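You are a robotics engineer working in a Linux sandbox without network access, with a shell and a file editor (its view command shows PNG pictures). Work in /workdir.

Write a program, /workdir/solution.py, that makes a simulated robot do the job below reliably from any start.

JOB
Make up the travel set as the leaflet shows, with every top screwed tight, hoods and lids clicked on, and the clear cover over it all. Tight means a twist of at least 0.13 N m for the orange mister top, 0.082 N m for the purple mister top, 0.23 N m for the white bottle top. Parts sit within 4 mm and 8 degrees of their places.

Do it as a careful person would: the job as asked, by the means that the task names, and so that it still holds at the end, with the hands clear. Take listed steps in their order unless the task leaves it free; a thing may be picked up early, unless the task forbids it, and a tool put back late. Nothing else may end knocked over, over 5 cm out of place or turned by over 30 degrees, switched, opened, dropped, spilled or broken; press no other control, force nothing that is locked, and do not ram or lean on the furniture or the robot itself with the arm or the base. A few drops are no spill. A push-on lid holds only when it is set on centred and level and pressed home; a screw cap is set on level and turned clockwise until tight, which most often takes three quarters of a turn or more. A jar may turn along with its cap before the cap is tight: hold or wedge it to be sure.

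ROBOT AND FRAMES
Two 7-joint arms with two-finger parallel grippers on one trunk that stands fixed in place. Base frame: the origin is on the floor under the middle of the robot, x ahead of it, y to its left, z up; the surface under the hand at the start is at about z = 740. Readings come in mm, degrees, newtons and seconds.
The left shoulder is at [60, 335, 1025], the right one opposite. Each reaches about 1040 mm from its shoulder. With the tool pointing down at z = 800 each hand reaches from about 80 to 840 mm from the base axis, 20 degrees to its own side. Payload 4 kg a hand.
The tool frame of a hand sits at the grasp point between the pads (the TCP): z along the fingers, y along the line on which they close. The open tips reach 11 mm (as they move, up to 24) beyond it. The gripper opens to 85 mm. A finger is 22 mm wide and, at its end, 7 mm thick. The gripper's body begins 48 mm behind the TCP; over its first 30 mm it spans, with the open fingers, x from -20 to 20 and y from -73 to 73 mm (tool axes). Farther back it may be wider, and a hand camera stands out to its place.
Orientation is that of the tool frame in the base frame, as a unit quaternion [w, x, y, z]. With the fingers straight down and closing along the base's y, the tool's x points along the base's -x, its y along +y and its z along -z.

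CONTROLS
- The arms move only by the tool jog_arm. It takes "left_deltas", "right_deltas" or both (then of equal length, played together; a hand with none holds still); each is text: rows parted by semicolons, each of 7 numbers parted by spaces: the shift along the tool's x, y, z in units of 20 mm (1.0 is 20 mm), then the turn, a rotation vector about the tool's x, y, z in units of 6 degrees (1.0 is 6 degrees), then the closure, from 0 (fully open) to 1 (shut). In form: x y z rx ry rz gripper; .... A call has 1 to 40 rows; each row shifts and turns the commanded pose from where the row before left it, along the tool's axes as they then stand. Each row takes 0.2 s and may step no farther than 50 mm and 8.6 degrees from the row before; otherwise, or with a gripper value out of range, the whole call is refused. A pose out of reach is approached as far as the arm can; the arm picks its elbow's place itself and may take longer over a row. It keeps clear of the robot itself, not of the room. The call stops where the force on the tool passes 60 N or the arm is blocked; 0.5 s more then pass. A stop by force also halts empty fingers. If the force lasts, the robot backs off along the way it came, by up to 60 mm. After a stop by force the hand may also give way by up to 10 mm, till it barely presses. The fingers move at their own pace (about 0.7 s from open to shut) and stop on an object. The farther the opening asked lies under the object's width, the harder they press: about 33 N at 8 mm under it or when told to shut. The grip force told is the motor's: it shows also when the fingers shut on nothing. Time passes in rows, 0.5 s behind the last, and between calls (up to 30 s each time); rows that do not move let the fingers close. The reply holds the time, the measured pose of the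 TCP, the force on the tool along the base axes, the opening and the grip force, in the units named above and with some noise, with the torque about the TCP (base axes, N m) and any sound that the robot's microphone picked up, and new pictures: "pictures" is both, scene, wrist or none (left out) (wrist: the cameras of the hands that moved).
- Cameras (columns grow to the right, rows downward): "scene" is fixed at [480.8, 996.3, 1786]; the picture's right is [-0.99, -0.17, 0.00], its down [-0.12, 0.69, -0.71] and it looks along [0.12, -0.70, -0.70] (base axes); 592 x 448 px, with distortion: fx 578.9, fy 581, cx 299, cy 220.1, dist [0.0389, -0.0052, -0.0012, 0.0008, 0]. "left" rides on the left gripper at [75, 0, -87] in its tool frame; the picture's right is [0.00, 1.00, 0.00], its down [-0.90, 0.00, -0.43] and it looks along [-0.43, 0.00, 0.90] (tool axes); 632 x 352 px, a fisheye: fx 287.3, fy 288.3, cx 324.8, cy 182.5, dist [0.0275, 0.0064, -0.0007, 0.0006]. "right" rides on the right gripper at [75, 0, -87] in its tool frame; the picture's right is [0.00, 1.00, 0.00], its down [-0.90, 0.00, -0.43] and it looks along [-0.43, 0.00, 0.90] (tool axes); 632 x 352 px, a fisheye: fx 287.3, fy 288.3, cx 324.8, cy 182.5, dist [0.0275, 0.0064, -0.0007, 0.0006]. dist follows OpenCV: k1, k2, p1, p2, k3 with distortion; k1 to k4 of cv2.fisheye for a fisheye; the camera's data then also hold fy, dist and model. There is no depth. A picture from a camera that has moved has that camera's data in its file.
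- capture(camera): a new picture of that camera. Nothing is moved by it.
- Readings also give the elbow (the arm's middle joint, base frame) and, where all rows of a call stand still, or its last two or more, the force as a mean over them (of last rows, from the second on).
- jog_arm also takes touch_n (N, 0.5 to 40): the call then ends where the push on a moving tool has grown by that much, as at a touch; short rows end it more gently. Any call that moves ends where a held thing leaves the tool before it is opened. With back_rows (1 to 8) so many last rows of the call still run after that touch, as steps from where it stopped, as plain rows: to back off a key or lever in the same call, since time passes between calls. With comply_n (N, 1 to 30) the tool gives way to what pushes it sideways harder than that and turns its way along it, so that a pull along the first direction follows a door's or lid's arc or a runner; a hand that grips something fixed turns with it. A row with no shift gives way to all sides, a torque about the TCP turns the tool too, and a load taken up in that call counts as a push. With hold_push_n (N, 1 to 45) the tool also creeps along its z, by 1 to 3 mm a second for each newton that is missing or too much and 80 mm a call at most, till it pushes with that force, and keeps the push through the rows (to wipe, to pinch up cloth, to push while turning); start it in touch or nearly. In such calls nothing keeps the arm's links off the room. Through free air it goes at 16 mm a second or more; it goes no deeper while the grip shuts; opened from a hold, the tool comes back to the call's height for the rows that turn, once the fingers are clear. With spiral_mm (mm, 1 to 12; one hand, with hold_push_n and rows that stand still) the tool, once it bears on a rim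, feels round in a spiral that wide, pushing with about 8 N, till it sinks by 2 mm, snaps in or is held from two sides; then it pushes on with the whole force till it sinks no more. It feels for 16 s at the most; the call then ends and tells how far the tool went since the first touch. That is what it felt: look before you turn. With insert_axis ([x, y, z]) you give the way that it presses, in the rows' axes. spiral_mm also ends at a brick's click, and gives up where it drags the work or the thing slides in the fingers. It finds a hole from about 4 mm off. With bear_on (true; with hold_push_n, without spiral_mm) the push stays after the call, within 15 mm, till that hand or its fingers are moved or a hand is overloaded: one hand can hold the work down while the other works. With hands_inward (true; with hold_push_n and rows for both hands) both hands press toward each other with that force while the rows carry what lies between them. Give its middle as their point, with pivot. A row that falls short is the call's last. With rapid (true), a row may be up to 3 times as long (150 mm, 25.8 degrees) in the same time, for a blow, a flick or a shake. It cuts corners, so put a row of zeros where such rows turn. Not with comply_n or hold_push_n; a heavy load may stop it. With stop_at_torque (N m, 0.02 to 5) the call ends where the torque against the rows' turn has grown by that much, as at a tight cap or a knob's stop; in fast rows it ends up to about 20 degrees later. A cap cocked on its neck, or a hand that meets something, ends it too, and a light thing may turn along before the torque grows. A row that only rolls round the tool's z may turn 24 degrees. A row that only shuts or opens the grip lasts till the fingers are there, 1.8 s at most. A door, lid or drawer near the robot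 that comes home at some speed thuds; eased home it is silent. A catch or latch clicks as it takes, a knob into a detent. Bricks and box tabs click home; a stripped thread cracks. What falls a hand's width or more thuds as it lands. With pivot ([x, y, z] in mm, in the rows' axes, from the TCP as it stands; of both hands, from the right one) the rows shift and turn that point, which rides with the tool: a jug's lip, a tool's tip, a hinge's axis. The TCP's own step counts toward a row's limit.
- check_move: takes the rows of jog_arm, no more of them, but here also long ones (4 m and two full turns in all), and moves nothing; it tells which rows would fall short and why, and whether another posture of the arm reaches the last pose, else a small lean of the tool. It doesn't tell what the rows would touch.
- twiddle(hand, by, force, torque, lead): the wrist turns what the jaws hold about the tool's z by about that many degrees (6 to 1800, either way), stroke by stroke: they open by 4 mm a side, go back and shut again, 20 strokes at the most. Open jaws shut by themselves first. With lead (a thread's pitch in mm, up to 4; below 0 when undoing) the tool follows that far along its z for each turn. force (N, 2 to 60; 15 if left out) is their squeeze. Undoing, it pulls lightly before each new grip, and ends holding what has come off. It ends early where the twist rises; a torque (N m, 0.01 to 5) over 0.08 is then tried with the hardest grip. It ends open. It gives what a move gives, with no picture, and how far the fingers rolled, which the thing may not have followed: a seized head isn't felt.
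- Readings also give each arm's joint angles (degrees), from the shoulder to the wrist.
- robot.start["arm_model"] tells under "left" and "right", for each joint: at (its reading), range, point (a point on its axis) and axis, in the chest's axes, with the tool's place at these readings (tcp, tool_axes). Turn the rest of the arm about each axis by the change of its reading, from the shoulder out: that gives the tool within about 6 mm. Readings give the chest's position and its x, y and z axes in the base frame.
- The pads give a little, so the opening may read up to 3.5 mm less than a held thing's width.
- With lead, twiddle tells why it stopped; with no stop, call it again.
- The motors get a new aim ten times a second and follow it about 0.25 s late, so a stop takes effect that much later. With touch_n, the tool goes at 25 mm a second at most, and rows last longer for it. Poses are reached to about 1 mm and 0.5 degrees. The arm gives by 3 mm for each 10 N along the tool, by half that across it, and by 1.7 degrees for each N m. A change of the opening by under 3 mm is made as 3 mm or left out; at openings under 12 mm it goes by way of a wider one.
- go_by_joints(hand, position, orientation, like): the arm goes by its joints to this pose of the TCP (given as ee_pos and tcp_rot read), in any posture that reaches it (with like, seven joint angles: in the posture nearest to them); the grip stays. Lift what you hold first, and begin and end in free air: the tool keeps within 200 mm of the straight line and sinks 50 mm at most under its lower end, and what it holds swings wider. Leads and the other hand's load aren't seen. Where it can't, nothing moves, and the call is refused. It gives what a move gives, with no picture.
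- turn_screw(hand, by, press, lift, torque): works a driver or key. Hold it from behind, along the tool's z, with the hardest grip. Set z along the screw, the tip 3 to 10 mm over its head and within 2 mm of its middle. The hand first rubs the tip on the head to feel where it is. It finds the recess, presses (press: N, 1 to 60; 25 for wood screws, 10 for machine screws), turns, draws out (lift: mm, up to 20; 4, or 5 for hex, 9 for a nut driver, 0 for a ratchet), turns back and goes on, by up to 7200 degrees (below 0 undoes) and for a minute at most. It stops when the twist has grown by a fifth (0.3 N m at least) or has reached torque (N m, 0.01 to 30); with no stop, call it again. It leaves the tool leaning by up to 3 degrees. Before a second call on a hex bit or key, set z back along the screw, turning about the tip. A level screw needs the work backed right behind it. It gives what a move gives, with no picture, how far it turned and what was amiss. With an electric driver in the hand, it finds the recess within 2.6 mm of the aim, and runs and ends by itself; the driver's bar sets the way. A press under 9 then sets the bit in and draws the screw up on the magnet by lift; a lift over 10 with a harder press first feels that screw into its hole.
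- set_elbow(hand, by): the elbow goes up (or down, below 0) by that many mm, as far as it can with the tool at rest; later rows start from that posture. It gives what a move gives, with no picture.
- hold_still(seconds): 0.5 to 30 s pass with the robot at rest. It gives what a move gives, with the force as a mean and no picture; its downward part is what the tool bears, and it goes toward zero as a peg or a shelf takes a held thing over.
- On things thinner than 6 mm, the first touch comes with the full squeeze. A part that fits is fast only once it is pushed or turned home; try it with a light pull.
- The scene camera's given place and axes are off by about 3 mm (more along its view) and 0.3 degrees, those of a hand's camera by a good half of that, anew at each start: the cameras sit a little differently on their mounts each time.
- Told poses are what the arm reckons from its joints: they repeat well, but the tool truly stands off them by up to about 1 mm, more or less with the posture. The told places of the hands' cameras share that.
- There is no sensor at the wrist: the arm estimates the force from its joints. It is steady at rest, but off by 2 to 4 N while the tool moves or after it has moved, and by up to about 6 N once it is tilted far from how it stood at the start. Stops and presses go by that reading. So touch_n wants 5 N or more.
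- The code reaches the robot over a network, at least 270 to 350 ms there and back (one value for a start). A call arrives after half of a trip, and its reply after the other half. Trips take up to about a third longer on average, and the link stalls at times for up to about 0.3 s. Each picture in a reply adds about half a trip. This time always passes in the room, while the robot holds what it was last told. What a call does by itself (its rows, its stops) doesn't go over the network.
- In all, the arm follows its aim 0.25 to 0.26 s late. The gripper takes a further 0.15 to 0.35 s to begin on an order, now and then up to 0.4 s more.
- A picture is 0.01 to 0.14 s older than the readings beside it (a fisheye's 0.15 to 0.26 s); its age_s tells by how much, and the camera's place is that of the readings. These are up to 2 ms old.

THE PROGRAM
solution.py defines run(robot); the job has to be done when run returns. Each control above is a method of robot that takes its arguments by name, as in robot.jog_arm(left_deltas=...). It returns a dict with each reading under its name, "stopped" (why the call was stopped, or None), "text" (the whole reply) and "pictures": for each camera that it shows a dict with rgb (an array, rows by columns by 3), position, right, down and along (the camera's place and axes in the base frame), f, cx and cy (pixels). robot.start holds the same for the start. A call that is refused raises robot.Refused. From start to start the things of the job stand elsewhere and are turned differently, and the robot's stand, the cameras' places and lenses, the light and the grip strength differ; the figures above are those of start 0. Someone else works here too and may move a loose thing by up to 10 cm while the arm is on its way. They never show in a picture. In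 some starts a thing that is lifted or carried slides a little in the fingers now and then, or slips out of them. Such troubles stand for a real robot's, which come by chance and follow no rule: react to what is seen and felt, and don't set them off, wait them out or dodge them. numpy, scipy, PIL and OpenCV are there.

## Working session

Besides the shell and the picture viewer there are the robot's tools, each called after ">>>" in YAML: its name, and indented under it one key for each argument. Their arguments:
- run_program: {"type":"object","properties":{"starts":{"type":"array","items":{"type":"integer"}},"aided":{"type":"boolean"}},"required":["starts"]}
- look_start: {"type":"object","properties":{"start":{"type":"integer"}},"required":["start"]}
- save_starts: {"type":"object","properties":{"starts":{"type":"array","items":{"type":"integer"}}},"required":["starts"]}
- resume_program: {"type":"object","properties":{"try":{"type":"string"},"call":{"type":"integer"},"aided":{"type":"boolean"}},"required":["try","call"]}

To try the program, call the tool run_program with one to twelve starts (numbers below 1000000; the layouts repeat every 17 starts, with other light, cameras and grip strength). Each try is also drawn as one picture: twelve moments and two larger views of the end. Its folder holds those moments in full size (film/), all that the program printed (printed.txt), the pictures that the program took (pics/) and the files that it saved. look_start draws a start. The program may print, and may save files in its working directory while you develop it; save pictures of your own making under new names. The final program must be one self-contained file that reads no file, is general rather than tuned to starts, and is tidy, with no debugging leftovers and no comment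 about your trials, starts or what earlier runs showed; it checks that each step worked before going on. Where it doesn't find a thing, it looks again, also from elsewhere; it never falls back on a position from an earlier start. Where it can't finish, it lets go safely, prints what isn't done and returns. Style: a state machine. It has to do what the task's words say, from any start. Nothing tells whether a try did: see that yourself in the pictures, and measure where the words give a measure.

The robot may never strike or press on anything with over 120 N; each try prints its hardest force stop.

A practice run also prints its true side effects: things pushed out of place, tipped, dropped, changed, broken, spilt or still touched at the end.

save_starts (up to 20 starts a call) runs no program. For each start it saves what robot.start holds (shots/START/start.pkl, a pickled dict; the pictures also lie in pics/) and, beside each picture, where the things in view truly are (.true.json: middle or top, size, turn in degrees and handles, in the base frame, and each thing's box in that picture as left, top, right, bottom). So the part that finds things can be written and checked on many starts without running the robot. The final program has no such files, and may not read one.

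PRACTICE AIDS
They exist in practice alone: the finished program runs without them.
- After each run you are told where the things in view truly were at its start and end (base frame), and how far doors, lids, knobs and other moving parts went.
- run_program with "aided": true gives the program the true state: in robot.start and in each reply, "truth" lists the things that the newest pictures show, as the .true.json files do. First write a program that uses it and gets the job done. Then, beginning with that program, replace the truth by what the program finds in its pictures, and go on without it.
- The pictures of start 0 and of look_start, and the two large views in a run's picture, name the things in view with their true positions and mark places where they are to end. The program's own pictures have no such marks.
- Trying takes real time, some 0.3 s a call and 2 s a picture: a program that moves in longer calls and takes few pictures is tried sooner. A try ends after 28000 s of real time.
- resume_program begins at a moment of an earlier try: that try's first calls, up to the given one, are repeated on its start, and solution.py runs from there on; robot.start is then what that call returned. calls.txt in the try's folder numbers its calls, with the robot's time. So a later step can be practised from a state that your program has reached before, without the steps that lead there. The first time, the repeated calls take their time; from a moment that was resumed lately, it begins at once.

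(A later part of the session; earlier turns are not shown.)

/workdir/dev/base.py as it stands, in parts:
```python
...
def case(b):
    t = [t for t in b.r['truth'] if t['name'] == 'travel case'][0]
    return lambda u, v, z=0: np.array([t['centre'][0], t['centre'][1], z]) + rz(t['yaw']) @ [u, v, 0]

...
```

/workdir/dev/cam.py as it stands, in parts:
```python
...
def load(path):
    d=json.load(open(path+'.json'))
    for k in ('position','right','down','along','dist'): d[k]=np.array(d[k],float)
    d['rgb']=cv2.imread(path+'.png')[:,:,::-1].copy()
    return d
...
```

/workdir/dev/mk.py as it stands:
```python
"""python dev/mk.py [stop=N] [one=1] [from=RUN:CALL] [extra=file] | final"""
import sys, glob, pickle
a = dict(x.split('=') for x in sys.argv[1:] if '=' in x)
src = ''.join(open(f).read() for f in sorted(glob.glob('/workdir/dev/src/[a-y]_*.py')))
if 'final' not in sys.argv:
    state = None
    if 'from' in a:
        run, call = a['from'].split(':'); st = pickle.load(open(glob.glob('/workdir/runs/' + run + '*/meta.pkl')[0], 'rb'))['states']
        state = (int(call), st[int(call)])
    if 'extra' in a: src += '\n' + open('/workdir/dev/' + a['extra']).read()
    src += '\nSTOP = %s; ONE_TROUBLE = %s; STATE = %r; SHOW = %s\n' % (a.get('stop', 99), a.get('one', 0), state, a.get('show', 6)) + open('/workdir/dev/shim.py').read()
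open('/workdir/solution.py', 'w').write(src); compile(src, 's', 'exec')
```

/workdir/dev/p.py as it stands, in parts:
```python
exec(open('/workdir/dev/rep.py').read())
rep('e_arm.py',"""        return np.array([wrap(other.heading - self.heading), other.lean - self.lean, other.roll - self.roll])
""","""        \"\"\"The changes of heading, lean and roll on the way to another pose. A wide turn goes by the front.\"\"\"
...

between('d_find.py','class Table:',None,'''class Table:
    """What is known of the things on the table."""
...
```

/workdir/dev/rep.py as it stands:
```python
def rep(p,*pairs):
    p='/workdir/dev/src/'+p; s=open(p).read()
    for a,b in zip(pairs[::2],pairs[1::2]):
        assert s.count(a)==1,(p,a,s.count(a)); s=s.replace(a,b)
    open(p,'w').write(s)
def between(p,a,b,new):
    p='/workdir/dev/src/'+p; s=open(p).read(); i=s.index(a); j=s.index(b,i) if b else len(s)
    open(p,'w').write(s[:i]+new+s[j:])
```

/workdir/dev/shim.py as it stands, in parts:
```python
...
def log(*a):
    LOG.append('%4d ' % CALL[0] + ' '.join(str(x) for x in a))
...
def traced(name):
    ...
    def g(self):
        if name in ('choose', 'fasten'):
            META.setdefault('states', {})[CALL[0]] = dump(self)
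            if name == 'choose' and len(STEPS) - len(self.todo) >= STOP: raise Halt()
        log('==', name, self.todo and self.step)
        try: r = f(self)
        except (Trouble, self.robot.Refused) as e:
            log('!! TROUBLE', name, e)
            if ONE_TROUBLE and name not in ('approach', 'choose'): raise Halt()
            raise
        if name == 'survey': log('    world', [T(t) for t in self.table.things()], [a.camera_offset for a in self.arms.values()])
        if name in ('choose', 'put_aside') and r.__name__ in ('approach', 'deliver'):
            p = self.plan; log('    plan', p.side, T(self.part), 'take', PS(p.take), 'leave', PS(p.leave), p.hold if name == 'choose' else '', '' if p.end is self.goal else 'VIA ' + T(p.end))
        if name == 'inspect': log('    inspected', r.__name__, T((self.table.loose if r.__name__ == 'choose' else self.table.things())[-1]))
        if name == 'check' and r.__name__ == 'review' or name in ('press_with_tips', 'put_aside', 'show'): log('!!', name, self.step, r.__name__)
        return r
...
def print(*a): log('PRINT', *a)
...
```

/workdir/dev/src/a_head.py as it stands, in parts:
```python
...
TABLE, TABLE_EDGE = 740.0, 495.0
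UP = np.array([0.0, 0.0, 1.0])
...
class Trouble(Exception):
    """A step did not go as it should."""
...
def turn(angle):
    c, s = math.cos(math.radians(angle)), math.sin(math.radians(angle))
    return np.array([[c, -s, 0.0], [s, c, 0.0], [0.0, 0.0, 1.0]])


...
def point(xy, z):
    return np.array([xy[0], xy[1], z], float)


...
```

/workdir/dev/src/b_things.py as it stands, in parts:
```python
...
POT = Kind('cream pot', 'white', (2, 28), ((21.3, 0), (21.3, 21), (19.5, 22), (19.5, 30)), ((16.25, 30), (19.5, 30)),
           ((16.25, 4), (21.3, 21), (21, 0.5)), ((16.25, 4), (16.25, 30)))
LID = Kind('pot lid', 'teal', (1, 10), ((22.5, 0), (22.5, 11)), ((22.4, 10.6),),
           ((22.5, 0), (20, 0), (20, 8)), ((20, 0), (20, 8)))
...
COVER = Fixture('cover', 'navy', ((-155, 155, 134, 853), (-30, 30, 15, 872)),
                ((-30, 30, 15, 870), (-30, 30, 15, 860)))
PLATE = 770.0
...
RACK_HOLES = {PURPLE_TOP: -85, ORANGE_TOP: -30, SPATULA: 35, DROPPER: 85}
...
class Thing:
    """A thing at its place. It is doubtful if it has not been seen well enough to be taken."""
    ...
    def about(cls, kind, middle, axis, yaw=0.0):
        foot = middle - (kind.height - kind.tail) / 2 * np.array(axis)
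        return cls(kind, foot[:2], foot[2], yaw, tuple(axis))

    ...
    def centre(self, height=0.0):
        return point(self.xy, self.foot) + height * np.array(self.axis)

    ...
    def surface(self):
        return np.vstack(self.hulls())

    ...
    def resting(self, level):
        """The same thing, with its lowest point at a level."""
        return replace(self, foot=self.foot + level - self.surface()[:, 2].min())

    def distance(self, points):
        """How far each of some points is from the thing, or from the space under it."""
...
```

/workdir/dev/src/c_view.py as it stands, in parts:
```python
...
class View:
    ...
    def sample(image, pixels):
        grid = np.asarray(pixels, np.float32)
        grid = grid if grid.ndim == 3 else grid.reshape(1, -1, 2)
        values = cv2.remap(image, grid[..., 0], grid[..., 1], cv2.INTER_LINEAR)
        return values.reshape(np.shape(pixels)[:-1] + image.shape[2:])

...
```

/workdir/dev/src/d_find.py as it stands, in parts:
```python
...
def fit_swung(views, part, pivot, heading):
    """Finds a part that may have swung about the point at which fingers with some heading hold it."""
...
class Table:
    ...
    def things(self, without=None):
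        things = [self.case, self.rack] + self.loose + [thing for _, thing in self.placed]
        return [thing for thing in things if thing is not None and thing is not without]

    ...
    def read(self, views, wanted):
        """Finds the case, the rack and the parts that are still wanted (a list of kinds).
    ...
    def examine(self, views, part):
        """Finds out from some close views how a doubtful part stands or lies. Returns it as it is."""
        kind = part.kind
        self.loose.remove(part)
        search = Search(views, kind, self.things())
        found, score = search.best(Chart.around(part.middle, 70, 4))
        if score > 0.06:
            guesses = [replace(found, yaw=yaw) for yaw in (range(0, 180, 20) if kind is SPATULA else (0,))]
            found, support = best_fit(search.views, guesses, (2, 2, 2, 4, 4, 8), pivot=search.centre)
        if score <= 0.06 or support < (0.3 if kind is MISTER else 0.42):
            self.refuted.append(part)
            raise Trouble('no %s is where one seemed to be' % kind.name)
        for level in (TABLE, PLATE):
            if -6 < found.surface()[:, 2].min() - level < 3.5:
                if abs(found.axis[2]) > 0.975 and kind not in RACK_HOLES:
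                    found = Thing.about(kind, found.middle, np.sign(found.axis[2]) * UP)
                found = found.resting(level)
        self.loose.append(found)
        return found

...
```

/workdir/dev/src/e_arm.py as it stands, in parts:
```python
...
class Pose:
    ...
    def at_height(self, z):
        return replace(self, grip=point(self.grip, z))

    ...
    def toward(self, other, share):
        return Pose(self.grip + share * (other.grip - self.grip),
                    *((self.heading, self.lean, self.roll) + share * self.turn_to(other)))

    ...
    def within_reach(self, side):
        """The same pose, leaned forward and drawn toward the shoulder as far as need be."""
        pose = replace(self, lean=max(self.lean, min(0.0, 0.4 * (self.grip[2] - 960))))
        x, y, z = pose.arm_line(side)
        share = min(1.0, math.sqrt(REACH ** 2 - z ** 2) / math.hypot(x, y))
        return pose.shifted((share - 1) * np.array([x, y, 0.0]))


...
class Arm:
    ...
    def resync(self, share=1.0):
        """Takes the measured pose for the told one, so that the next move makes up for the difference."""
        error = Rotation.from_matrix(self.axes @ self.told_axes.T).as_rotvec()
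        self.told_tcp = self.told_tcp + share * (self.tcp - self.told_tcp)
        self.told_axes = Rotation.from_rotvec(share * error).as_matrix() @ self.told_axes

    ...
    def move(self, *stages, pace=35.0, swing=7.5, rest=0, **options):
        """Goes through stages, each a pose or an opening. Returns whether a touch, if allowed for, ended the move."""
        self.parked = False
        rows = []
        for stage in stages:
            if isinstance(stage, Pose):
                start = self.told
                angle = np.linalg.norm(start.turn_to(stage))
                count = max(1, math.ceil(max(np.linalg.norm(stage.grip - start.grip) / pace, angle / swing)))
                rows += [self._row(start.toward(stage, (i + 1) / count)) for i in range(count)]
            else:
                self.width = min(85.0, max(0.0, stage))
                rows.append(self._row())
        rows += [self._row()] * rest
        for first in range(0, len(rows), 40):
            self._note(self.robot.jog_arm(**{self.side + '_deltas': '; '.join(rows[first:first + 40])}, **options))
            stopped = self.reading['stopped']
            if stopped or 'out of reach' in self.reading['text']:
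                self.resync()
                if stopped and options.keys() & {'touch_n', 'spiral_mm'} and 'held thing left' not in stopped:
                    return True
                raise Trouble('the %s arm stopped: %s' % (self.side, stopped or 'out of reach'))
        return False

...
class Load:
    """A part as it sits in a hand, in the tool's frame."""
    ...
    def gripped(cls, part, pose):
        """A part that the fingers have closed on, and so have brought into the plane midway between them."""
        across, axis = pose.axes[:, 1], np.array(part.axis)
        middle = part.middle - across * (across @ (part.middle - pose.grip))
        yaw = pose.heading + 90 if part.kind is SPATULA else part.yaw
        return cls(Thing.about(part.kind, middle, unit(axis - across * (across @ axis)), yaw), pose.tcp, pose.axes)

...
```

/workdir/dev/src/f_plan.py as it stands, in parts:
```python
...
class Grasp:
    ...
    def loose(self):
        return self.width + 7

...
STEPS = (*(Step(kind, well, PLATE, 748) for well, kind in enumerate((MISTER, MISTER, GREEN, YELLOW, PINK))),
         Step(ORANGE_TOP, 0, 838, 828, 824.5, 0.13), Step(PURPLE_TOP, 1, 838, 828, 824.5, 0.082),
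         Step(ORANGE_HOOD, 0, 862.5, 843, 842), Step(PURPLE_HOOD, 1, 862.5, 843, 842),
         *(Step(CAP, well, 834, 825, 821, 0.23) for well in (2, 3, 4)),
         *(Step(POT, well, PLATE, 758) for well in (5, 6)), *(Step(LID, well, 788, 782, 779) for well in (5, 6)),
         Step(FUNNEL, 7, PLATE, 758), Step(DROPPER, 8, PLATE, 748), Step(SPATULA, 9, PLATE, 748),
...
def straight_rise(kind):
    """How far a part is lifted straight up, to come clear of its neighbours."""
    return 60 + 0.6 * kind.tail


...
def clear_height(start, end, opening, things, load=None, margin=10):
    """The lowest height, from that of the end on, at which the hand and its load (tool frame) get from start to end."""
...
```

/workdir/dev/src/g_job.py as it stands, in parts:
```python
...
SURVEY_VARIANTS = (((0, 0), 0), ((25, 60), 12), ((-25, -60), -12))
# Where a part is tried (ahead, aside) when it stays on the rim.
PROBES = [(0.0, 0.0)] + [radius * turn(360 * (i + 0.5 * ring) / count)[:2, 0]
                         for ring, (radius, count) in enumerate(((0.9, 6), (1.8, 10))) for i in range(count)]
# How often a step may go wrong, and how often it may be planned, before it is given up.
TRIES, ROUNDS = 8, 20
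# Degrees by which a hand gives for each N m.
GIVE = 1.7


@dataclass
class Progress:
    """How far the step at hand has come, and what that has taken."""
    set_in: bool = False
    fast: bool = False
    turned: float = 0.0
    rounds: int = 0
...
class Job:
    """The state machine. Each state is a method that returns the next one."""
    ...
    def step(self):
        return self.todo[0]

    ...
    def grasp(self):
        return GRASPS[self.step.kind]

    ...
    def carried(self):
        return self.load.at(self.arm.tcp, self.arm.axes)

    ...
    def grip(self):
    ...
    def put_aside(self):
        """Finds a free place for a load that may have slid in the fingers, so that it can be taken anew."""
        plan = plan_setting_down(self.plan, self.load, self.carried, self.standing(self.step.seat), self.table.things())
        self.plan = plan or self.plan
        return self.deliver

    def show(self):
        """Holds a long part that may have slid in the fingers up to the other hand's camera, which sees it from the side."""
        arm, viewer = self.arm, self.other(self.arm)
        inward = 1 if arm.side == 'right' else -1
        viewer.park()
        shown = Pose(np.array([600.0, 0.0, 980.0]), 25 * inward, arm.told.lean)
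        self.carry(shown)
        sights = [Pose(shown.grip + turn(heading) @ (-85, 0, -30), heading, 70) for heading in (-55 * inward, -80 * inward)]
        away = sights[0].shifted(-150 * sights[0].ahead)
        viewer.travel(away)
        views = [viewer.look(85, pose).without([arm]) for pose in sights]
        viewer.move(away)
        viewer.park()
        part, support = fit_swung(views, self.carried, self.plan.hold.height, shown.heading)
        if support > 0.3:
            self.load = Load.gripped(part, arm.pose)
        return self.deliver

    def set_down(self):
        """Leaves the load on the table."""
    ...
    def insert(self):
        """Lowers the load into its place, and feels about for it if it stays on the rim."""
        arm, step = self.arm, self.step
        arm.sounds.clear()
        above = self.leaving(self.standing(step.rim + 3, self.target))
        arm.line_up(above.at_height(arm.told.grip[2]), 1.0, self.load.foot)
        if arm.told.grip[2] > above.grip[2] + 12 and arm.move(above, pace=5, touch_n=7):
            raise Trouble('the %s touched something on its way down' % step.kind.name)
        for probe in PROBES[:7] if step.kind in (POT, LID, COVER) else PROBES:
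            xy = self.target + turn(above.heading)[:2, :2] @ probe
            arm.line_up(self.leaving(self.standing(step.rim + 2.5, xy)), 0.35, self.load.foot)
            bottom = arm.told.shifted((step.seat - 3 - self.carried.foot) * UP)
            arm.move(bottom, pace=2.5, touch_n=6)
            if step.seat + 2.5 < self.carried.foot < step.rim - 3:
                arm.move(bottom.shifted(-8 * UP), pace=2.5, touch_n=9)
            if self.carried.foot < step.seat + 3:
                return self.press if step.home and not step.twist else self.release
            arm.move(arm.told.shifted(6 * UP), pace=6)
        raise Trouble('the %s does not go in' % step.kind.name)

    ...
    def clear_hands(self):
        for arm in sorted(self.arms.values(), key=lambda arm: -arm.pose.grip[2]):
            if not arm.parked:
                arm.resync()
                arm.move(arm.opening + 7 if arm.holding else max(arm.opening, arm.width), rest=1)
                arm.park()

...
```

```bash
cd /workdir/dev; cat > /tmp/e1.py <<'EOF'
exec(open('/workdir/dev/rep.py').read())
between('d_find.py', "        for level in (TABLE, PLATE):", "        self.loose.append(found)\n        return found", '''        level = PLATE if self.case.distance(point(found.middle, TABLE)) < 0 else TABLE
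        on_end = abs(found.axis[2]) > 0.975 and kind not in RACK_HOLES
        if -6 < found.surface()[:, 2].min() - level < (12 if on_end and level == TABLE else 3.5):
            if on_end:
                found = Thing.about(kind, found.middle, np.sign(found.axis[2]) * UP)
            found = found.resting(level)
''')
rep('e_arm.py', "if stopped and options.keys() & {'touch_n', 'spiral_mm'} and 'held thing left' not in stopped:", "if stopped and 'touch_n' in options and 'held thing left' not in stopped:")
between('g_job.py', "# Where a part is tried (ahead, aside)", "# How often a step may go wrong", "")
rep('g_job.py', '''GIVE = 1.7

''', '''GIVE = 1.7


def probes(rings):
    """Where a part is tried (ahead, aside): at the aim, and in rings round it while it stays on the rim."""
    return [np.zeros(2)] + [0.9 * ring * turn(360 * (i + (ring - 1) / 2) / (2 + 4 * ring))[:2, 0]
                            for ring in range(1, rings + 1) for i in range(2 + 4 * ring)]

''', "        for probe in PROBES[:7] if step.kind in (POT, LID, COVER) else PROBES:",
"        for probe in probes((1 if step.kind in (POT, LID, COVER) else 2) + (self.progress.failures > 0)):",
'''        part, support = fit_swung(views, self.carried, self.plan.hold.height, shown.heading)
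        if support > 0.3:
            self.load = Load.gripped(part, arm.pose)
''', '''        pivot = self.plan.hold.height
        part, support = fit_swung(views, self.carried, pivot, shown.heading)
        if support > 0.3:
            # Two cameras differ by a few mm, so a small shift says nothing.
            shift = part.centre(pivot) - self.carried.centre(pivot)
            shift *= np.abs(shift) < (3.0, 3.0, 4.0)
            self.load = Load.gripped(replace(part, xy=part.xy - shift[:2], foot=part.foot - shift[2]), arm.pose)
''')
EOF
python /tmp/e1.py
cat > x5.py <<'EOF'
# experiment: whole job with deliberate drops and unpressed lids
import random
RND = [None]; DROPS = set(); UNPRESSED = set()
_init = Job.__init__
def init(self, robot):
    _init(self, robot)
    r = RND[0] = random.Random(int(abs(robot.start['left_ee_pos'][0]) * 10) + int(robot.start['pictures']['left']['rgb'].sum() % 1000))
    DROPS.update(r.sample(range(19), 5)); UNPRESSED.update(r.sample((7, 8, 14, 15), 2))
Job.__init__ = init
_carry = Job.carry
def carry(self, pose):
    i = STEPS.index(self.step); r = RND[0]
    if i not in DROPS: return _carry(self, pose)
    DROPS.discard(i)
    arm = self.arm; arm.resync(); start = arm.told
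    height = max(start.grip[2], clear_height(start, pose, arm.opening, self.table.things(), self.load.surface))
    share = r.choice((0, r.uniform(0.1, 0.5), r.uniform(0.1, 1)))
    way = [start.toward(pose, s).at_height(height).within_reach(arm.side) for s in np.linspace(0, share, 5)]
    lift, out = (start.at_height(min(height, start.grip[2] + rise)) for rise in (30, straight_rise(self.load.kind)))
    arm.move(lift, pace=10); arm.move(out, *way, pace=22, swing=5)
    at = self.carried.centre()
    try: arm.move(self.grasp.wide + 10, rest=6)
    except Trouble: pass
    log('!! DROP', i, at.round(0))
    raise Trouble('-')
Job.carry = carry
_press = Job.press
def press(self):
    i = STEPS.index(self.step)
    if i in UNPRESSED: UNPRESSED.discard(i); return self.release
    return _press(self)
Job.press = press
def give_up(self):
    log('!! GIVEUP', self.step); well = self.step.well
    if self.load and self.arm.holding:
        self.put_aside()
        if self.plan.end is self.goal: self.plan = replace(self.plan, leave=self.plan.take, end=self.part)
        self.set_down()
    self.load = None; self.clear_hands()
    self.todo = [s for s in self.todo if s.well != well and s.kind is not COVER]; self.progress = Progress()
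    return self.survey if self.todo else None
Job.give_up = give_up
EOF
sed -i "s/log('!! TROUBLE', name, e)/log('!! TROUBLE' if str(e) != '-' else 'trouble', name, e)/" shim.py
python mk.py extra=x5.py show=0; python - <<'EOF'
import sys; sys.path.insert(0,'/workdir'); import solution as s, numpy as np
print(np.round(s.probes(2),2).tolist())
EOF
```

```text
[[0.0, 0.0], [0.9, 0.0], [0.45, 0.78], [-0.45, 0.78], [-0.9, 0.0], [-0.45, -0.78], [0.45, -0.78], [1.71, 0.56], [1.06, 1.46], [0.0, 1.8], [-1.06, 1.46], [-1.71, 0.56], [-1.71, -0.56], [-1.06, -1.46], [-0.0, -1.8], [1.06, -1.46], [1.71, -0.56]]
```

>>> run_program:
  starts: [0,2,5,6,7,8,9,10,11,12,13,14]
  aided: true

```text
start 0: the program ran to its end; ended at 4155 s after 1536 calls; force stops 0; side effects: kit funnel on the floor; picture: runs/041_start0/film.png
truly, at the start (base frame, mm): travel case middle [733.0, 34.0, 755.0], turned -96.0 degrees; mister bottle middle [632.0, -172.0, 785.0], turned -102.0 degrees; mister bottle middle [641.0, -237.0, 785.0], turned -86.0 degrees; green squeeze bottle middle [606.0, 38.0, 783.0], turned -95.0 degrees; yellow squeeze bottle middle [536.0, -132.0, 783.0], turned -110.0 degrees; pink squeeze bottle middle [565.0, -18.0, 783.0], turned -95.0 degrees; cream pot middle [584.0, 211.0, 755.0], turned -81.0 degrees; cream pot middle [543.0, 115.0, 755.0], turned -74.0 degrees; travel funnel middle [563.0, 290.0, 767.0], turned -107.0 degrees; dropper middle [725.0, -347.0, 788.0], turned -114.0 degrees; cream spatula middle [746.0, -301.0, 785.0], turned -114.0 degrees; case cover middle [734.0, 432.0, 806.0], turned -3.0 degrees; orange mister top middle [773.0, -242.0, 803.0], turned -114.0 degrees; orange mister hood middle [652.0, -306.0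, 752.0], turned -89.0 degrees; purple mister top middle [796.0, -192.0, 803.0], turned -114.0 degrees; purple mister hood middle [581.0, -367.0, 752.0], turned -70.0 degrees
truly, at the end (base frame, mm): 
left | 0 | cpu 362

start 2: the program ran to its end; ended at 3932 s after 1394 calls; force stops 0; side effects: none; picture: runs/041_start2/film.png
truly, at the start (base frame, mm): travel case middle [730.0, 35.0, 755.0], turned -82.0 degrees; mister bottle middle [611.0, -186.0, 785.0], turned -87.0 degrees; mister bottle middle [629.0, -254.0, 785.0], turned -85.0 degrees; green squeeze bottle middle [538.0, 29.0, 783.0], turned -101.0 degrees; yellow squeeze bottle middle [557.0, -123.0, 783.0], turned -97.0 degrees; pink squeeze bottle middle [557.0, -42.0, 783.0], turned -106.0 degrees; cream pot middle [552.0, 196.0, 755.0], turned -84.0 degrees; cream pot middle [565.0, 109.0, 755.0], turned -69.0 degrees; travel funnel middle [554.0, 273.0, 767.0], turned -87.0 degrees; dropper middle [724.0, -345.0, 788.0], turned -112.0 degrees; cream spatula middle [743.0, -299.0, 785.0], turned -112.0 degrees; case cover middle [720.0, 443.0, 806.0], turned 7.0 degrees; orange mister top middle [767.0, -238.0, 803.0], turned -112.0 degrees; orange mister hood middle [569.0, -254.0, 752.0], turned -90.0 degrees; purple mister top middle [788.0, -187.0, 803.0], turned -112.0 degrees; purple mister hood middle [654.0, -327.0, 752.0], turned -114.0 degrees
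truly, at the end (base frame, mm): travel case middle [729.0, 36.0, 755.0], turned -82.0 degrees; mister bottle middle [743.0, 159.0, 793.0], turned -61.0 degrees; mister bottle middle [751.0, 99.0, 793.0], turned -70.0 degrees; green squeeze bottle middle [759.0, 40.0, 791.0], turned -120.0 degrees; yellow squeeze bottle middle [767.0, -20.0, 791.0], turned -123.0 degrees; pink squeeze bottle middle [775.0, -80.0, 791.0], turned -149.0 degrees; cream pot middle [692.0, 77.0, 773.0], turned -98.0 degrees; cream pot middle [684.0, 143.0, 773.0], turned -63.0 degrees; travel funnel middle [702.0, 9.0, 785.0], turned -105.0 degrees; dropper middle [710.0, -47.0, 790.0], turned -74.0 degrees; cream spatula middle [767.0, -316.0, 785.0], turned -138.0 degrees; case cover middle [720.0, 443.0, 806.0], turned 7.0 degrees; orange mister top middle [743.0, 159.0, 809.0], turned -177.0 degrees; orange mister hood middle [743.0, 159.0, 854.0], turned -40.0 degrees; purple mister top middle [751.0, 99.0, 809.0], turned 169.0 degrees; purple mister hood middle [751.0, 99.0, 854.0], turned -74.0 degrees
left | 0 | cpu 311

start 5: the program ran to its end; ended at 3437 s after 1322 calls; force stops 0; side effects: none; picture: runs/041_start5/film.png
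truly, at the start (base frame, mm): travel case middle [729.0, 42.0, 755.0], turned -96.0 degrees; mister bottle middle [610.0, -110.0, 785.0], turned -82.0 degrees; mister bottle middle [651.0, -228.0, 785.0], turned -65.0 degrees; green squeeze bottle middle [595.0, 80.0, 783.0], turned -96.0 degrees; yellow squeeze bottle middle [537.0, -98.0, 783.0], turned -124.0 degrees; pink squeeze bottle middle [569.0, -9.0, 783.0], turned -59.0 degrees; cream pot middle [536.0, 197.0, 755.0], turned -78.0 degrees; cream pot middle [603.0, 144.0, 755.0], turned -105.0 degrees; travel funnel middle [567.0, 276.0, 767.0], turned -86.0 degrees; dropper middle [751.0, -391.0, 788.0], turned -79.0 degrees; cream spatula middle [742.0, -342.0, 785.0], turned -79.0 degrees; case cover middle [667.0, 423.0, 806.0], turned 2.0 degrees; orange mister top middle [729.0, -278.0, 803.0], turned -79.0 degrees; orange mister hood middle [566.0, -297.0, 752.0], turned -107.0 degrees; purple mister top middle [718.0, -224.0, 803.0], turned -79.0 degrees; purple mister hood middle [635.0, -391.0, 752.0], turned -106.0 degrees
truly, at the end (base frame, mm): travel case middle [731.0, 40.0, 755.0], turned -96.0 degrees; mister bottle middle [767.0, 97.0, 793.0], turned 135.0 degrees; mister bottle middle [773.0, 157.0, 793.0], turned -45.0 degrees; green squeeze bottle middle [762.0, 38.0, 791.0], turned -97.0 degrees; yellow squeeze bottle middle [756.0, -23.0, 791.0], turned -91.0 degrees; pink squeeze bottle middle [751.0, -82.0, 791.0], turned -123.0 degrees; cream pot middle [704.0, 90.0, 773.0], turned -67.0 degrees; cream pot middle [711.0, 155.0, 773.0], turned -94.0 degrees; travel funnel middle [698.0, 21.0, 785.0], turned -95.0 degrees; dropper middle [692.0, -36.0, 790.0], turned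 -49.0 degrees; cream spatula middle [688.0, -81.0, 787.0], turned -96.0 degrees; case cover middle [668.0, 439.0, 806.0], turned 0.0 degrees; orange mister top middle [773.0, 157.0, 809.0], turned -157.0 degrees; orange mister hood middle [491.0, -328.0, 752.0], turned 9.0 degrees; purple mister top middle [767.0, 97.0, 809.0], turned -148.0 degrees; purple mister hood middle [767.0, 97.0, 854.0], turned -72.0 degrees
left | 0 | cpu 287

start 6: the program ran to its end; ended at 5539 s after 2894 calls; force stops 0; side effects: none; picture: runs/041_start6/film.png
truly, at the start (base frame, mm): travel case middle [703.0, 32.0, 755.0], turned -85.0 degrees; mister bottle middle [657.0, -184.0, 785.0], turned -106.0 degrees; mister bottle middle [641.0, -245.0, 785.0], turned -122.0 degrees; green squeeze bottle middle [567.0, 25.0, 783.0], turned -100.0 degrees; yellow squeeze bottle middle [573.0, -126.0, 783.0], turned -60.0 degrees; pink squeeze bottle middle [521.0, -55.0, 783.0], turned -86.0 degrees; cream pot middle [549.0, 203.0, 755.0], turned -125.0 degrees; cream pot middle [581.0, 116.0, 755.0], turned -85.0 degrees; travel funnel middle [577.0, 276.0, 767.0], turned -83.0 degrees; dropper middle [724.0, -354.0, 788.0], turned -92.0 degrees; cream spatula middle [726.0, -304.0, 785.0], turned -92.0 degrees; case cover middle [673.0, 421.0, 806.0], turned -11.0 degrees; orange mister top middle [728.0, -239.0, 803.0], turned -92.0 degrees; orange mister hood middle [658.0, -298.0, 752.0], turned -79.0 degrees; purple mister top middle [730.0, -184.0, 803.0], turned -92.0 degrees; purple mister hood middle [542.0, -343.0, 752.0], turned -107.0 degrees
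truly, at the end (base frame, mm): travel case middle [703.0, 33.0, 755.0], turned -85.0 degrees; mister bottle middle [723.0, 156.0, 793.0], turned -67.0 degrees; mister bottle middle [729.0, 96.0, 793.0], turned -107.0 degrees; green squeeze bottle middle [733.0, 36.0, 791.0], turned -171.0 degrees; yellow squeeze bottle middle [740.0, -24.0, 791.0], turned -65.0 degrees; pink squeeze bottle middle [745.0, -83.0, 791.0], turned -81.0 degrees; cream pot middle [669.0, 76.0, 773.0], turned -136.0 degrees; cream pot middle [662.0, 143.0, 773.0], turned -79.0 degrees; travel funnel middle [675.0, 8.0, 785.0], turned -51.0 degrees; dropper middle [680.0, -49.0, 790.0], turned -66.0 degrees; cream spatula middle [684.0, -95.0, 787.0], turned -85.0 degrees; case cover middle [675.0, 431.0, 806.0], turned -11.0 degrees; orange mister top middle [723.0, 156.0, 809.0], turned -151.0 degrees; orange mister hood middle [568.0, 30.0, 752.0], turned 133.0 degrees; purple mister top middle [729.0, 96.0, 809.0], turned 47.0 degrees; purple mister hood middle [729.0, 96.0, 854.0], turned -91.0 degrees
left | 0 | cpu 212

start 7: the program ran to its end; ended at 4920 s after 2384 calls; force stops 0; side effects: none; picture: runs/041_start7/film.png
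truly, at the start (base frame, mm): travel case middle [737.0, 54.0, 755.0], turned -99.0 degrees; mister bottle middle [609.0, -157.0, 785.0], turned -94.0 degrees; mister bottle middle [626.0, -222.0, 785.0], turned -108.0 degrees; green squeeze bottle middle [598.0, 34.0, 783.0], turned -109.0 degrees; yellow squeeze bottle middle [550.0, -133.0, 783.0], turned -98.0 degrees; pink squeeze bottle middle [598.0, -47.0, 783.0], turned -108.0 degrees; cream pot middle [531.0, 190.0, 755.0], turned -97.0 degrees; cream pot middle [590.0, 100.0, 755.0], turned -82.0 degrees; travel funnel middle [543.0, 252.0, 767.0], turned -90.0 degrees; dropper middle [757.0, -338.0, 788.0], turned -74.0 degrees; cream spatula middle [744.0, -290.0, 785.0], turned -74.0 degrees; case cover middle [790.0, 397.0, 806.0], turned -1.0 degrees; orange mister top middle [726.0, -227.0, 803.0], turned -74.0 degrees; orange mister hood middle [634.0, -284.0, 752.0], turned -100.0 degrees; purple mister top middle [712.0, -174.0, 803.0], turned -74.0 degrees; purple mister hood middle [748.0, -397.0, 752.0], turned -92.0 degrees
truly, at the end (base frame, mm): travel case middle [740.0, 56.0, 755.0], turned -99.0 degrees; mister bottle middle [790.0, 170.0, 793.0], turned -81.0 degrees; mister bottle middle [780.0, 110.0, 793.0], turned -120.0 degrees; green squeeze bottle middle [769.0, 51.0, 791.0], turned -132.0 degrees; yellow squeeze bottle middle [761.0, -7.0, 791.0], turned -99.0 degrees; pink squeeze bottle middle [751.0, -67.0, 791.0], turned -101.0 degrees; cream pot middle [717.0, 107.0, 773.0], turned -85.0 degrees; cream pot middle [727.0, 172.0, 773.0], turned -71.0 degrees; travel funnel middle [706.0, 39.0, 785.0], turned -96.0 degrees; dropper middle [697.0, -18.0, 790.0],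 turned -48.0 degrees; cream spatula middle [690.0, -63.0, 787.0], turned -99.0 degrees; case cover middle [719.0, 424.0, 806.0], turned 0.0 degrees; orange mister top middle [667.0, -146.0, 752.0], turned -60.0 degrees; orange mister hood middle [634.0, -284.0, 752.0], turned -100.0 degrees; purple mister top middle [780.0, 110.0, 809.0], turned 163.0 degrees; purple mister hood middle [625.0, 175.0, 752.0], turned -121.0 degrees
left | 0 | cpu 252

start 8: the program ran to its end; ended at 3355 s after 1354 calls; force stops 1, the hardest at 96 N; side effects: none; picture: runs/041_start8/film.png
truly, at the start (base frame, mm): travel case middle [673.0, 38.0, 755.0], turned -91.0 degrees; mister bottle middle [674.0, -182.0, 785.0], turned -86.0 degrees; mister bottle middle [640.0, -252.0, 785.0], turned -88.0 degrees; green squeeze bottle middle [562.0, 24.0, 783.0], turned -96.0 degrees; yellow squeeze bottle middle [528.0, -110.0, 783.0], turned -79.0 degrees; pink squeeze bottle middle [558.0, -42.0, 783.0], turned -100.0 degrees; cream pot middle [561.0, 195.0, 755.0], turned -93.0 degrees; cream pot middle [531.0, 113.0, 755.0], turned -107.0 degrees; travel funnel middle [542.0, 279.0, 767.0], turned -81.0 degrees; dropper middle [760.0, -351.0, 788.0], turned -115.0 degrees; cream spatula middle [781.0, -305.0, 785.0], turned -115.0 degrees; case cover middle [743.0, 418.0, 806.0], turned -2.0 degrees; orange mister top middle [808.0, -246.0, 803.0], turned -115.0 degrees; orange mister hood middle [676.0, -304.0, 752.0], turned -70.0 degrees; purple mister top middle [831.0, -196.0, 803.0], turned -115.0 degrees; purple mister hood middle [654.0, -385.0, 752.0], turned -98.0 degrees
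truly, at the end (base frame, mm): travel case middle [673.0, 44.0, 755.0], turned -90.0 degrees; mister bottle middle [704.0, 163.0, 793.0], turned -70.0 degrees; mister bottle middle [704.0, 104.0, 793.0], turned -61.0 degrees; green squeeze bottle middle [703.0, 43.0, 791.0], turned 22.0 degrees; yellow squeeze bottle middle [703.0, -17.0, 791.0], turned -31.0 degrees; pink squeeze bottle middle [703.0, -77.0, 791.0], turned -119.0 degrees; cream pot middle [642.0, 155.0, 773.0], turned -95.0 degrees; cream pot middle [642.0, 90.0, 773.0], turned -115.0 degrees; travel funnel middle [643.0, 22.0, 785.0], turned -102.0 degrees; dropper middle [642.0, -37.0, 790.0], turned -86.0 degrees; cream spatula middle [628.0, -192.0, 744.0], turned -28.0 degrees; case cover middle [743.0, 418.0, 806.0], turned -2.0 degrees; orange mister top middle [704.0, 163.0, 809.0], turned 171.0 degrees; orange mister hood middle [704.0, 163.0, 854.0], turned -35.0 degrees; purple mister top middle [704.0, 104.0, 809.0], turned -179.0 degrees; purple mister hood middle [704.0, 104.0, 854.0], turned -56.0 degrees
left | 0 | cpu 187

start 9: the program ran to its end; ended at 3510 s after 1369 calls; force stops 0; side effects: none; picture: runs/041_start9/film.png
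truly, at the start (base frame, mm): travel case middle [668.0, 26.0, 755.0], turned -91.0 degrees; mister bottle middle [646.0, -170.0, 785.0], turned -99.0 degrees; mister bottle middle [616.0, -245.0, 785.0], turned -86.0 degrees; green squeeze bottle middle [558.0, 48.0, 783.0], turned -82.0 degrees; yellow squeeze bottle middle [532.0, -99.0, 783.0], turned -85.0 degrees; pink squeeze bottle middle [559.0, -31.0, 783.0], turned -91.0 degrees; cream pot middle [550.0, 185.0, 755.0], turned -72.0 degrees; cream pot middle [539.0, 109.0, 755.0], turned -99.0 degrees; travel funnel middle [565.0, 286.0, 767.0], turned -87.0 degrees; dropper middle [764.0, -387.0, 788.0], turned -80.0 degrees; cream spatula middle [756.0, -337.0, 785.0], turned -80.0 degrees; case cover middle [777.0, 405.0, 806.0], turned 8.0 degrees; orange mister top middle [745.0, -273.0, 803.0], turned -80.0 degrees; orange mister hood middle [661.0, -281.0, 752.0], turned -84.0 degrees; purple mister top middle [735.0, -219.0, 803.0], turned -80.0 degrees; purple mister hood middle [645.0, -357.0, 752.0], turned -89.0 degrees
truly, at the end (base frame, mm): travel case middle [670.0, 28.0, 755.0], turned -91.0 degrees; mister bottle middle [702.0, 148.0, 793.0], turned -74.0 degrees; mister bottle middle [702.0, 88.0, 793.0], turned -67.0 degrees; green squeeze bottle middle [700.0, 27.0, 791.0], turned -98.0 degrees; yellow squeeze bottle middle [701.0, -33.0, 791.0], turned -57.0 degrees; pink squeeze bottle middle [699.0, -92.0, 791.0], turned -124.0 degrees; cream pot middle [640.0, 140.0, 773.0], turned -74.0 degrees; cream pot middle [640.0, 74.0, 773.0], turned -110.0 degrees; travel funnel middle [639.0, 7.0, 785.0], turned -93.0 degrees; dropper middle [637.0, -52.0, 790.0], turned 66.0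 degrees; cream spatula middle [637.0, -96.0, 787.0], turned -97.0 degrees; case cover middle [785.0, 408.0, 806.0], turned 8.0 degrees; orange mister top middle [882.0, -265.0, 752.0], turned -6.0 degrees; orange mister hood middle [661.0, -282.0, 752.0], turned -84.0 degrees; purple mister top middle [702.0, 88.0, 809.0], turned -151.0 degrees; purple mister hood middle [702.0, 88.0, 854.0], turned -53.0 degrees
left | 0 | cpu 276

start 10: the program ran to its end; ended at 3350 s after 1276 calls; force stops 0; side effects: none; picture: runs/041_start10/film.png
truly, at the start (base frame, mm): travel case middle [708.0, 54.0, 755.0], turned -77.0 degrees; mister bottle middle [626.0, -175.0, 785.0], turned -73.0 degrees; mister bottle middle [632.0, -254.0, 785.0], turned -110.0 degrees; green squeeze bottle middle [530.0, 40.0, 783.0], turned -91.0 degrees; yellow squeeze bottle middle [537.0, -133.0, 783.0], turned -80.0 degrees; pink squeeze bottle middle [562.0, -36.0, 783.0], turned -100.0 degrees; cream pot middle [538.0, 190.0, 755.0], turned -87.0 degrees; cream pot middle [560.0, 112.0, 755.0], turned -85.0 degrees; travel funnel middle [583.0, 296.0, 767.0], turned -92.0 degrees; dropper middle [832.0, -332.0, 788.0], turned -59.0 degrees; cream spatula middle [806.0, -289.0, 785.0], turned -59.0 degrees; case cover middle [701.0, 440.0, 806.0], turned 2.0 degrees; orange mister top middle [773.0, -234.0, 803.0], turned -59.0 degrees; orange mister hood middle [607.0, -306.0, 752.0], turned -115.0 degrees; purple mister top middle [745.0, -186.0, 803.0], turned -59.0 degrees; purple mister hood middle [609.0, -348.0, 752.0], turned -91.0 degrees
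truly, at the end (base frame, mm): travel case middle [712.0, 56.0, 755.0], turned -78.0 degrees; mister bottle middle [717.0, 179.0, 793.0], turned -54.0 degrees; mister bottle middle [730.0, 120.0, 793.0], turned -82.0 degrees; green squeeze bottle middle [742.0, 62.0, 791.0], turned -102.0 degrees; yellow squeeze bottle middle [756.0, 4.0, 791.0], turned -53.0 degrees; pink squeeze bottle middle [768.0, -56.0, 791.0], turned -113.0 degrees; cream pot middle [672.0, 94.0, 773.0], turned -101.0 degrees; cream pot middle [658.0, 158.0, 773.0], turned -78.0 degrees; travel funnel middle [687.0, 27.0, 785.0], turned -113.0 degrees; dropper middle [697.0, -31.0, 791.0], turned -53.0 degrees; cream spatula middle [670.0, -275.0, 744.0], turned 179.0 degrees; case cover middle [701.0, 440.0, 806.0], turned 2.0 degrees; orange mister top middle [717.0, 179.0, 809.0], turned -101.0 degrees; orange mister hood middle [717.0, 179.0, 854.0], turned -63.0 degrees; purple mister top middle [730.0, 120.0, 809.0], turned -125.0 degrees; purple mister hood middle [730.0, 120.0, 854.0], turned -38.0 degrees
left | 0 | cpu 223

start 11: the program ran to its end; ended at 6465 s after 3422 calls; force stops 0; side effects: none; picture: runs/041_start11/film.png
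truly, at the start (base frame, mm): travel case middle [730.0, 60.0, 755.0], turned -92.0 degrees; mister bottle middle [676.0, -160.0, 785.0], turned -80.0 degrees; mister bottle middle [684.0, -258.0, 785.0], turned -89.0 degrees; green squeeze bottle middle [612.0, 65.0, 783.0], turned -89.0 degrees; yellow squeeze bottle middle [566.0, -129.0, 783.0], turned -84.0 degrees; pink squeeze bottle middle [610.0, -36.0, 783.0], turned -120.0 degrees; cream pot middle [556.0, 213.0, 755.0], turned -97.0 degrees; cream pot middle [576.0, 137.0, 755.0], turned -104.0 degrees; travel funnel middle [550.0, 279.0, 767.0], turned -83.0 degrees; dropper middle [743.0, -348.0, 788.0], turned -95.0 degrees; cream spatula middle [747.0, -298.0, 785.0], turned -95.0 degrees; case cover middle [741.0, 446.0, 806.0], turned -6.0 degrees; orange mister top middle [753.0, -233.0, 803.0], turned -95.0 degrees; orange mister hood middle [555.0, -205.0, 752.0], turned -110.0 degrees; purple mister top middle [757.0, -179.0, 803.0], turned -95.0 degrees; purple mister hood middle [683.0, -395.0, 752.0], turned -54.0 degrees
truly, at the end (base frame, mm): travel case middle [733.0, 59.0, 755.0], turned -93.0 degrees; mister bottle middle [770.0, 177.0, 793.0], turned -69.0 degrees; mister bottle middle [767.0, 117.0, 793.0], turned -42.0 degrees; green squeeze bottle middle [764.0, 57.0, 791.0], turned -90.0 degrees; yellow squeeze bottle middle [761.0, -2.0, 791.0], turned -65.0 degrees; pink squeeze bottle middle [759.0, -62.0, 791.0], turned -119.0 degrees; cream pot middle [704.0, 107.0, 773.0], turned -103.0 degrees; cream pot middle [708.0, 173.0, 773.0], turned -97.0 degrees; travel funnel middle [701.0, 39.0, 785.0], turned -94.0 degrees; dropper middle [699.0, -20.0, 790.0], turned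 -67.0 degrees; cream spatula middle [697.0, -65.0, 787.0], turned -93.0 degrees; case cover middle [741.0, 446.0, 806.0], turned -6.0 degrees; orange mister top middle [770.0, 177.0, 809.0], turned -173.0 degrees; orange mister hood middle [600.0, 56.0, 752.0], turned 18.0 degrees; purple mister top middle [767.0, 117.0, 809.0], turned -167.0 degrees; purple mister hood middle [600.0, 56.0, 776.0], turned 10.0 degrees
left | 0 | cpu 221

start 12: the program ran to its end; ended at 3355 s after 1250 calls; force stops 0; side effects: none; picture: runs/041_start12/film.png
truly, at the start (base frame, mm): travel case middle [722.0, 63.0, 755.0], turned -92.0 degrees; mister bottle middle [741.0, -138.0, 785.0], turned -103.0 degrees; mister bottle middle [606.0, -211.0, 785.0], turned -88.0 degrees; green squeeze bottle middle [612.0, 36.0, 783.0], turned -84.0 degrees; yellow squeeze bottle middle [542.0, -94.0, 783.0], turned -107.0 degrees; pink squeeze bottle middle [601.0, -49.0, 783.0], turned -102.0 degrees; cream pot middle [560.0, 212.0, 755.0], turned -102.0 degrees; cream pot middle [600.0, 125.0, 755.0], turned -58.0 degrees; travel funnel middle [531.0, 300.0, 767.0], turned -89.0 degrees; dropper middle [741.0, -383.0, 788.0], turned -106.0 degrees; cream spatula middle [755.0, -335.0, 785.0], turned -106.0 degrees; case cover middle [668.0, 426.0, 806.0], turned -6.0 degrees; orange mister top middle [773.0, -273.0, 803.0], turned -106.0 degrees; orange mister hood middle [678.0, -291.0, 752.0], turned -77.0 degrees; purple mister top middle [788.0, -220.0, 803.0], turned -106.0 degrees; purple mister hood middle [653.0, -337.0, 752.0], turned -117.0 degrees
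truly, at the end (base frame, mm): travel case middle [724.0, 67.0, 755.0], turned -91.0 degrees; mister bottle middle [722.0, -173.0, 757.0], turned -101.0 degrees; mister bottle middle [756.0, 127.0, 793.0], turned -70.0 degrees; green squeeze bottle middle [755.0, 66.0, 791.0], turned -89.0 degrees; yellow squeeze bottle middle [755.0, 7.0, 791.0], turned -148.0 degrees; pink squeeze bottle middle [752.0, -54.0, 791.0], turned -100.0 degrees; cream pot middle [694.0, 114.0, 773.0], turned -81.0 degrees; cream pot middle [695.0, 180.0, 773.0], turned -51.0 degrees; travel funnel middle [693.0, 47.0, 785.0], turned -105.0 degrees; dropper middle [692.0, -12.0, 790.0], turned -75.0 degrees; cream spatula middle [690.0, -57.0, 787.0], turned -92.0 degrees; case cover middle [682.0, 467.0, 806.0], turned -12.0 degrees; orange mister top middle [773.0, -273.0, 803.0], turned -106.0 degrees; orange mister hood middle [678.0, -291.0, 752.0], turned -77.0 degrees; purple mister top middle [756.0, 127.0, 809.0], turned 170.0 degrees; purple mister hood middle [756.0, 127.0, 854.0], turned -87.0 degrees
left | 0 | cpu 275

start 13: the program ran to its end; ended at 3390 s after 1301 calls; force stops 0; side effects: none; picture: runs/041_start13/film.png
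truly, at the start (base frame, mm): travel case middle [710.0, 42.0, 755.0], turned -75.0 degrees; mister bottle middle [642.0, -174.0, 785.0], turned -86.0 degrees; mister bottle middle [643.0, -240.0, 785.0], turned -93.0 degrees; green squeeze bottle middle [561.0, 42.0, 783.0], turned -89.0 degrees; yellow squeeze bottle middle [543.0, -118.0, 783.0], turned -118.0 degrees; pink squeeze bottle middle [563.0, -44.0, 783.0], turned -80.0 degrees; cream pot middle [544.0, 194.0, 755.0], turned -95.0 degrees; cream pot middle [528.0, 113.0, 755.0], turned -87.0 degrees; travel funnel middle [535.0, 274.0, 767.0], turned -75.0 degrees; dropper middle [773.0, -374.0, 788.0], turned -69.0 degrees; cream spatula middle [755.0, -328.0, 785.0], turned -69.0 degrees; case cover middle [742.0, 388.0, 806.0], turned 1.0 degrees; orange mister top middle [731.0, -267.0, 803.0], turned -69.0 degrees; orange mister hood middle [626.0, -296.0, 752.0], turned -97.0 degrees; purple mister top middle [712.0, -216.0, 803.0], turned -69.0 degrees; purple mister hood middle [562.0, -390.0, 752.0], turned -84.0 degrees
truly, at the end (base frame, mm): travel case middle [711.0, 43.0, 755.0], turned -75.0 degrees; mister bottle middle [709.0, 167.0, 793.0], turned -59.0 degrees; mister bottle middle [726.0, 109.0, 793.0], turned -81.0 degrees; green squeeze bottle middle [740.0, 51.0, 791.0], turned -82.0 degrees; yellow squeeze bottle middle [756.0, -8.0, 791.0], turned -93.0 degrees; pink squeeze bottle middle [772.0, -65.0, 791.0], turned -81.0 degrees; cream pot middle [653.0, 144.0, 773.0], turned -87.0 degrees; cream pot middle [670.0, 79.0, 773.0], turned -84.0 degrees; travel funnel middle [688.0, 13.0, 785.0], turned -142.0 degrees; dropper middle [703.0, -43.0, 790.0], turned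 -49.0 degrees; cream spatula middle [713.0, -86.0, 787.0], turned -83.0 degrees; case cover middle [742.0, 407.0, 806.0], turned 1.0 degrees; orange mister top middle [709.0, 167.0, 809.0], turned -142.0 degrees; orange mister hood middle [709.0, 167.0, 854.0], turned -62.0 degrees; purple mister top middle [726.0, 109.0, 809.0], turned -146.0 degrees; purple mister hood middle [726.0, 109.0, 854.0], turned -75.0 degrees
left | 0 | cpu 212

start 14: the program ran to its end; ended at 3774 s after 1641 calls; force stops 0; side effects: none; picture: runs/041_start14/film.png
truly, at the start (base frame, mm): travel case middle [681.0, 53.0, 755.0], turned -89.0 degrees; mister bottle middle [649.0, -171.0, 785.0], turned -71.0 degrees; mister bottle middle [723.0, -252.0, 785.0], turned -100.0 degrees; green squeeze bottle middle [565.0, 64.0, 783.0], turned -92.0 degrees; yellow squeeze bottle middle [522.0, -127.0, 783.0], turned -94.0 degrees; pink squeeze bottle middle [563.0, -8.0, 783.0], turned -78.0 degrees; cream pot middle [565.0, 208.0, 755.0], turned -96.0 degrees; cream pot middle [543.0, 127.0, 755.0], turned -95.0 degrees; travel funnel middle [549.0, 277.0, 767.0], turned -83.0 degrees; dropper middle [813.0, -360.0, 788.0], turned -104.0 degrees; cream spatula middle [825.0, -311.0, 785.0], turned -104.0 degrees; case cover middle [673.0, 409.0, 806.0], turned -4.0 degrees; orange mister top middle [842.0, -248.0, 803.0], turned -104.0 degrees; orange mister hood middle [607.0, -297.0, 752.0], turned -89.0 degrees; purple mister top middle [855.0, -195.0, 803.0], turned -104.0 degrees; purple mister hood middle [749.0, -395.0, 752.0], turned -64.0 degrees
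truly, at the end (base frame, mm): 
left | 0 | cpu 245
```

```bash
cd /workdir/runs; for d in 041_start{0,2,5,6,7,8}; do echo "### $d"; grep -h '!!' $d/log.txt | cut -c1-120 | sed 's/!! //; s/TROUBLE //' | awk '{c=$1; $1=""; if ($0==p) n++; else {if (p!="") print pc p (n>1?" x" n:""); p=$0; pc=c; n=1}} END {print pc p (n>1?" x" n:"")}'; done
```

```text
### 041_start0
44 DROP 1 [ 641. -236. 782.]
148 DROP 4 [627. -62. 781.]
345 DROP 7 [ 697. -106. 868.]
586 insert the orange hood does not go in
586 put_aside orange hood at well 1 deliver
595 approach the orange hood is not where it was seen
616 choose no hand has room or reach for the orange hood x5
700 GIVEUP orange hood at well 1
984 press_with_tips no hand has room or reach for the pot lid x8
1131 GIVEUP pot lid at well 6
1182 DROP 16 [563. 290. 783.]
1203 inspect no funnel is where one seemed to be x7
1331 GIVEUP funnel at well 8
1379 DROP 18 [ 747. -302. 824.]
1401 inspect no spatula is where one seemed to be x7
1533 GIVEUP spatula at well 10
### 041_start2
63 DROP 2 [537. 29. 782.]
332 DROP 9 [ 550. -210. 840.]
535 DROP 11 [ 640. -285. 840.]
562 grip the right arm stopped: out of reach x3
744 DROP 12 [581. 120. 782.]
814 DROP 14 [659. 242. 794.]
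855 press_with_tips no hand has room or reach for the pot lid x7
981 GIVEUP pot lid at well 6
1012 press_with_tips no hand has room or reach for the pot lid x8
1159 GIVEUP pot lid at well 7
1223 inspect no spatula is where one seemed to be x3
1296 grip the fingers did not close on the spatula
1318 inspect no spatula is where one seemed to be
1347 grip the fingers did not close on the spatula
1369 choose no hand has room or reach for the spatula
1391 inspect no spatula is where one seemed to be
1391 GIVEUP spatula at well 10
### 041_start5
23 DROP 0 [648. -19. 781.]
156 DROP 4 [564. -2. 756.]
357 DROP 7 [ 598. -215. 869.]
379 choose no hand has room or reach for the orange hood x4
467 inspect no orange hood is where one seemed to be
489 choose no hand has room or reach for the orange hood x2
511 GIVEUP orange hood at well 1
547 press_with_tips no hand has room or reach for the purple hood
962 DROP 12 [629. 156. 781.]
1035 press_with_tips no hand has room or reach for the pot lid x8
1182 GIVEUP pot lid at well 6
1236 DROP 16 [575. 249. 782.]
### 041_start6
63 DROP 2 [604. 22. 781.]
240 DROP 6 [713. -64. 910.]
262 choose no hand has room or reach for the purple mister top
417 DROP 7 [ 668. -191. 869.]
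603 insert the orange hood does not go in
603 put_aside orange hood at well 1 deliver
799 insert the orange hood does not go in
799 put_aside orange hood at well 1 deliver
977 insert the orange hood does not go in
977 put_aside orange hood at well 1 deliver
1147 insert the orange hood does not go in
1147 put_aside orange hood at well 1 deliver
1345 insert the orange hood does not go in
1345 put_aside orange hood at well 1 deliver
1533 insert the orange hood does not go in
1533 put_aside orange hood at well 1 deliver
1728 insert the orange hood does not go in
1728 GIVEUP orange hood at well 1
1728 put_aside orange hood at well 1 deliver
1765 press_with_tips no hand has room or reach for the purple hood x7
2079 DROP 10 [ 593. -121. 840.]
2369 DROP 16 [575. 277. 797.]
2573 insert the funnel does not go in
2573 put_aside funnel at well 8 deliver
2582 approach the funnel is not where it was seen
2798 insert the funnel does not go in
2798 put_aside funnel at well 8 deliver
2807 approach the funnel is not where it was seen
### 041_start7
132 DROP 5 [737. -79. 915.]
154 choose no hand has room or reach for the orange mister top x7
286 GIVEUP orange mister top at well 1
380 DROP 8 [752. -13. 868.]
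608 insert the purple hood does not go in
608 put_aside purple hood at well 2 deliver
801 insert the purple hood does not go in
801 put_aside purple hood at well 2 deliver
986 insert the purple hood does not go in
986 put_aside purple hood at well 2 deliver
1184 insert the purple hood does not go in
1184 put_aside purple hood at well 2 deliver
1375 insert the purple hood does not go in
1375 put_aside purple hood at well 2 deliver
1559 insert the purple hood does not go in
1559 put_aside purple hood at well 2 deliver
1756 insert the purple hood does not go in
1756 GIVEUP purple hood at well 2
1756 put_aside purple hood at well 2 deliver
1786 DROP 9 [640. -65. 841.]
2068 DROP 13 [557. 176. 782.]
2128 press_with_tips no hand has room or reach for the pot lid x8
2275 GIVEUP pot lid at well 6
### 041_start8
71 DROP 2 [583. 24. 781.]
152 DROP 3 [649. -64. 782.]
222 DROP 5 [ 808. -250. 914.]
416 press_with_tips no hand has room or reach for the purple hood
780 DROP 14 [637. 266. 794.]
840 press_with_tips no hand has room or reach for the pot lid x8
987 GIVEUP pot lid at well 7
1110 insert the funnel does not go in
1110 put_aside funnel at well 8 deliver
1174 DROP 18 [ 778. -308. 782.]
1196 inspect no spatula is where one seemed to be x4
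1291 grip the fingers did not close on the spatula
1322 aim the right arm stopped: stopped in row 12 (right hand): the held thing left the tool; the commanded p
1351 grip the right arm stopped: stopped in row 2 (right hand): the force on the tool passed its limit at 96
1351 GIVEUP spatula at well 10
```

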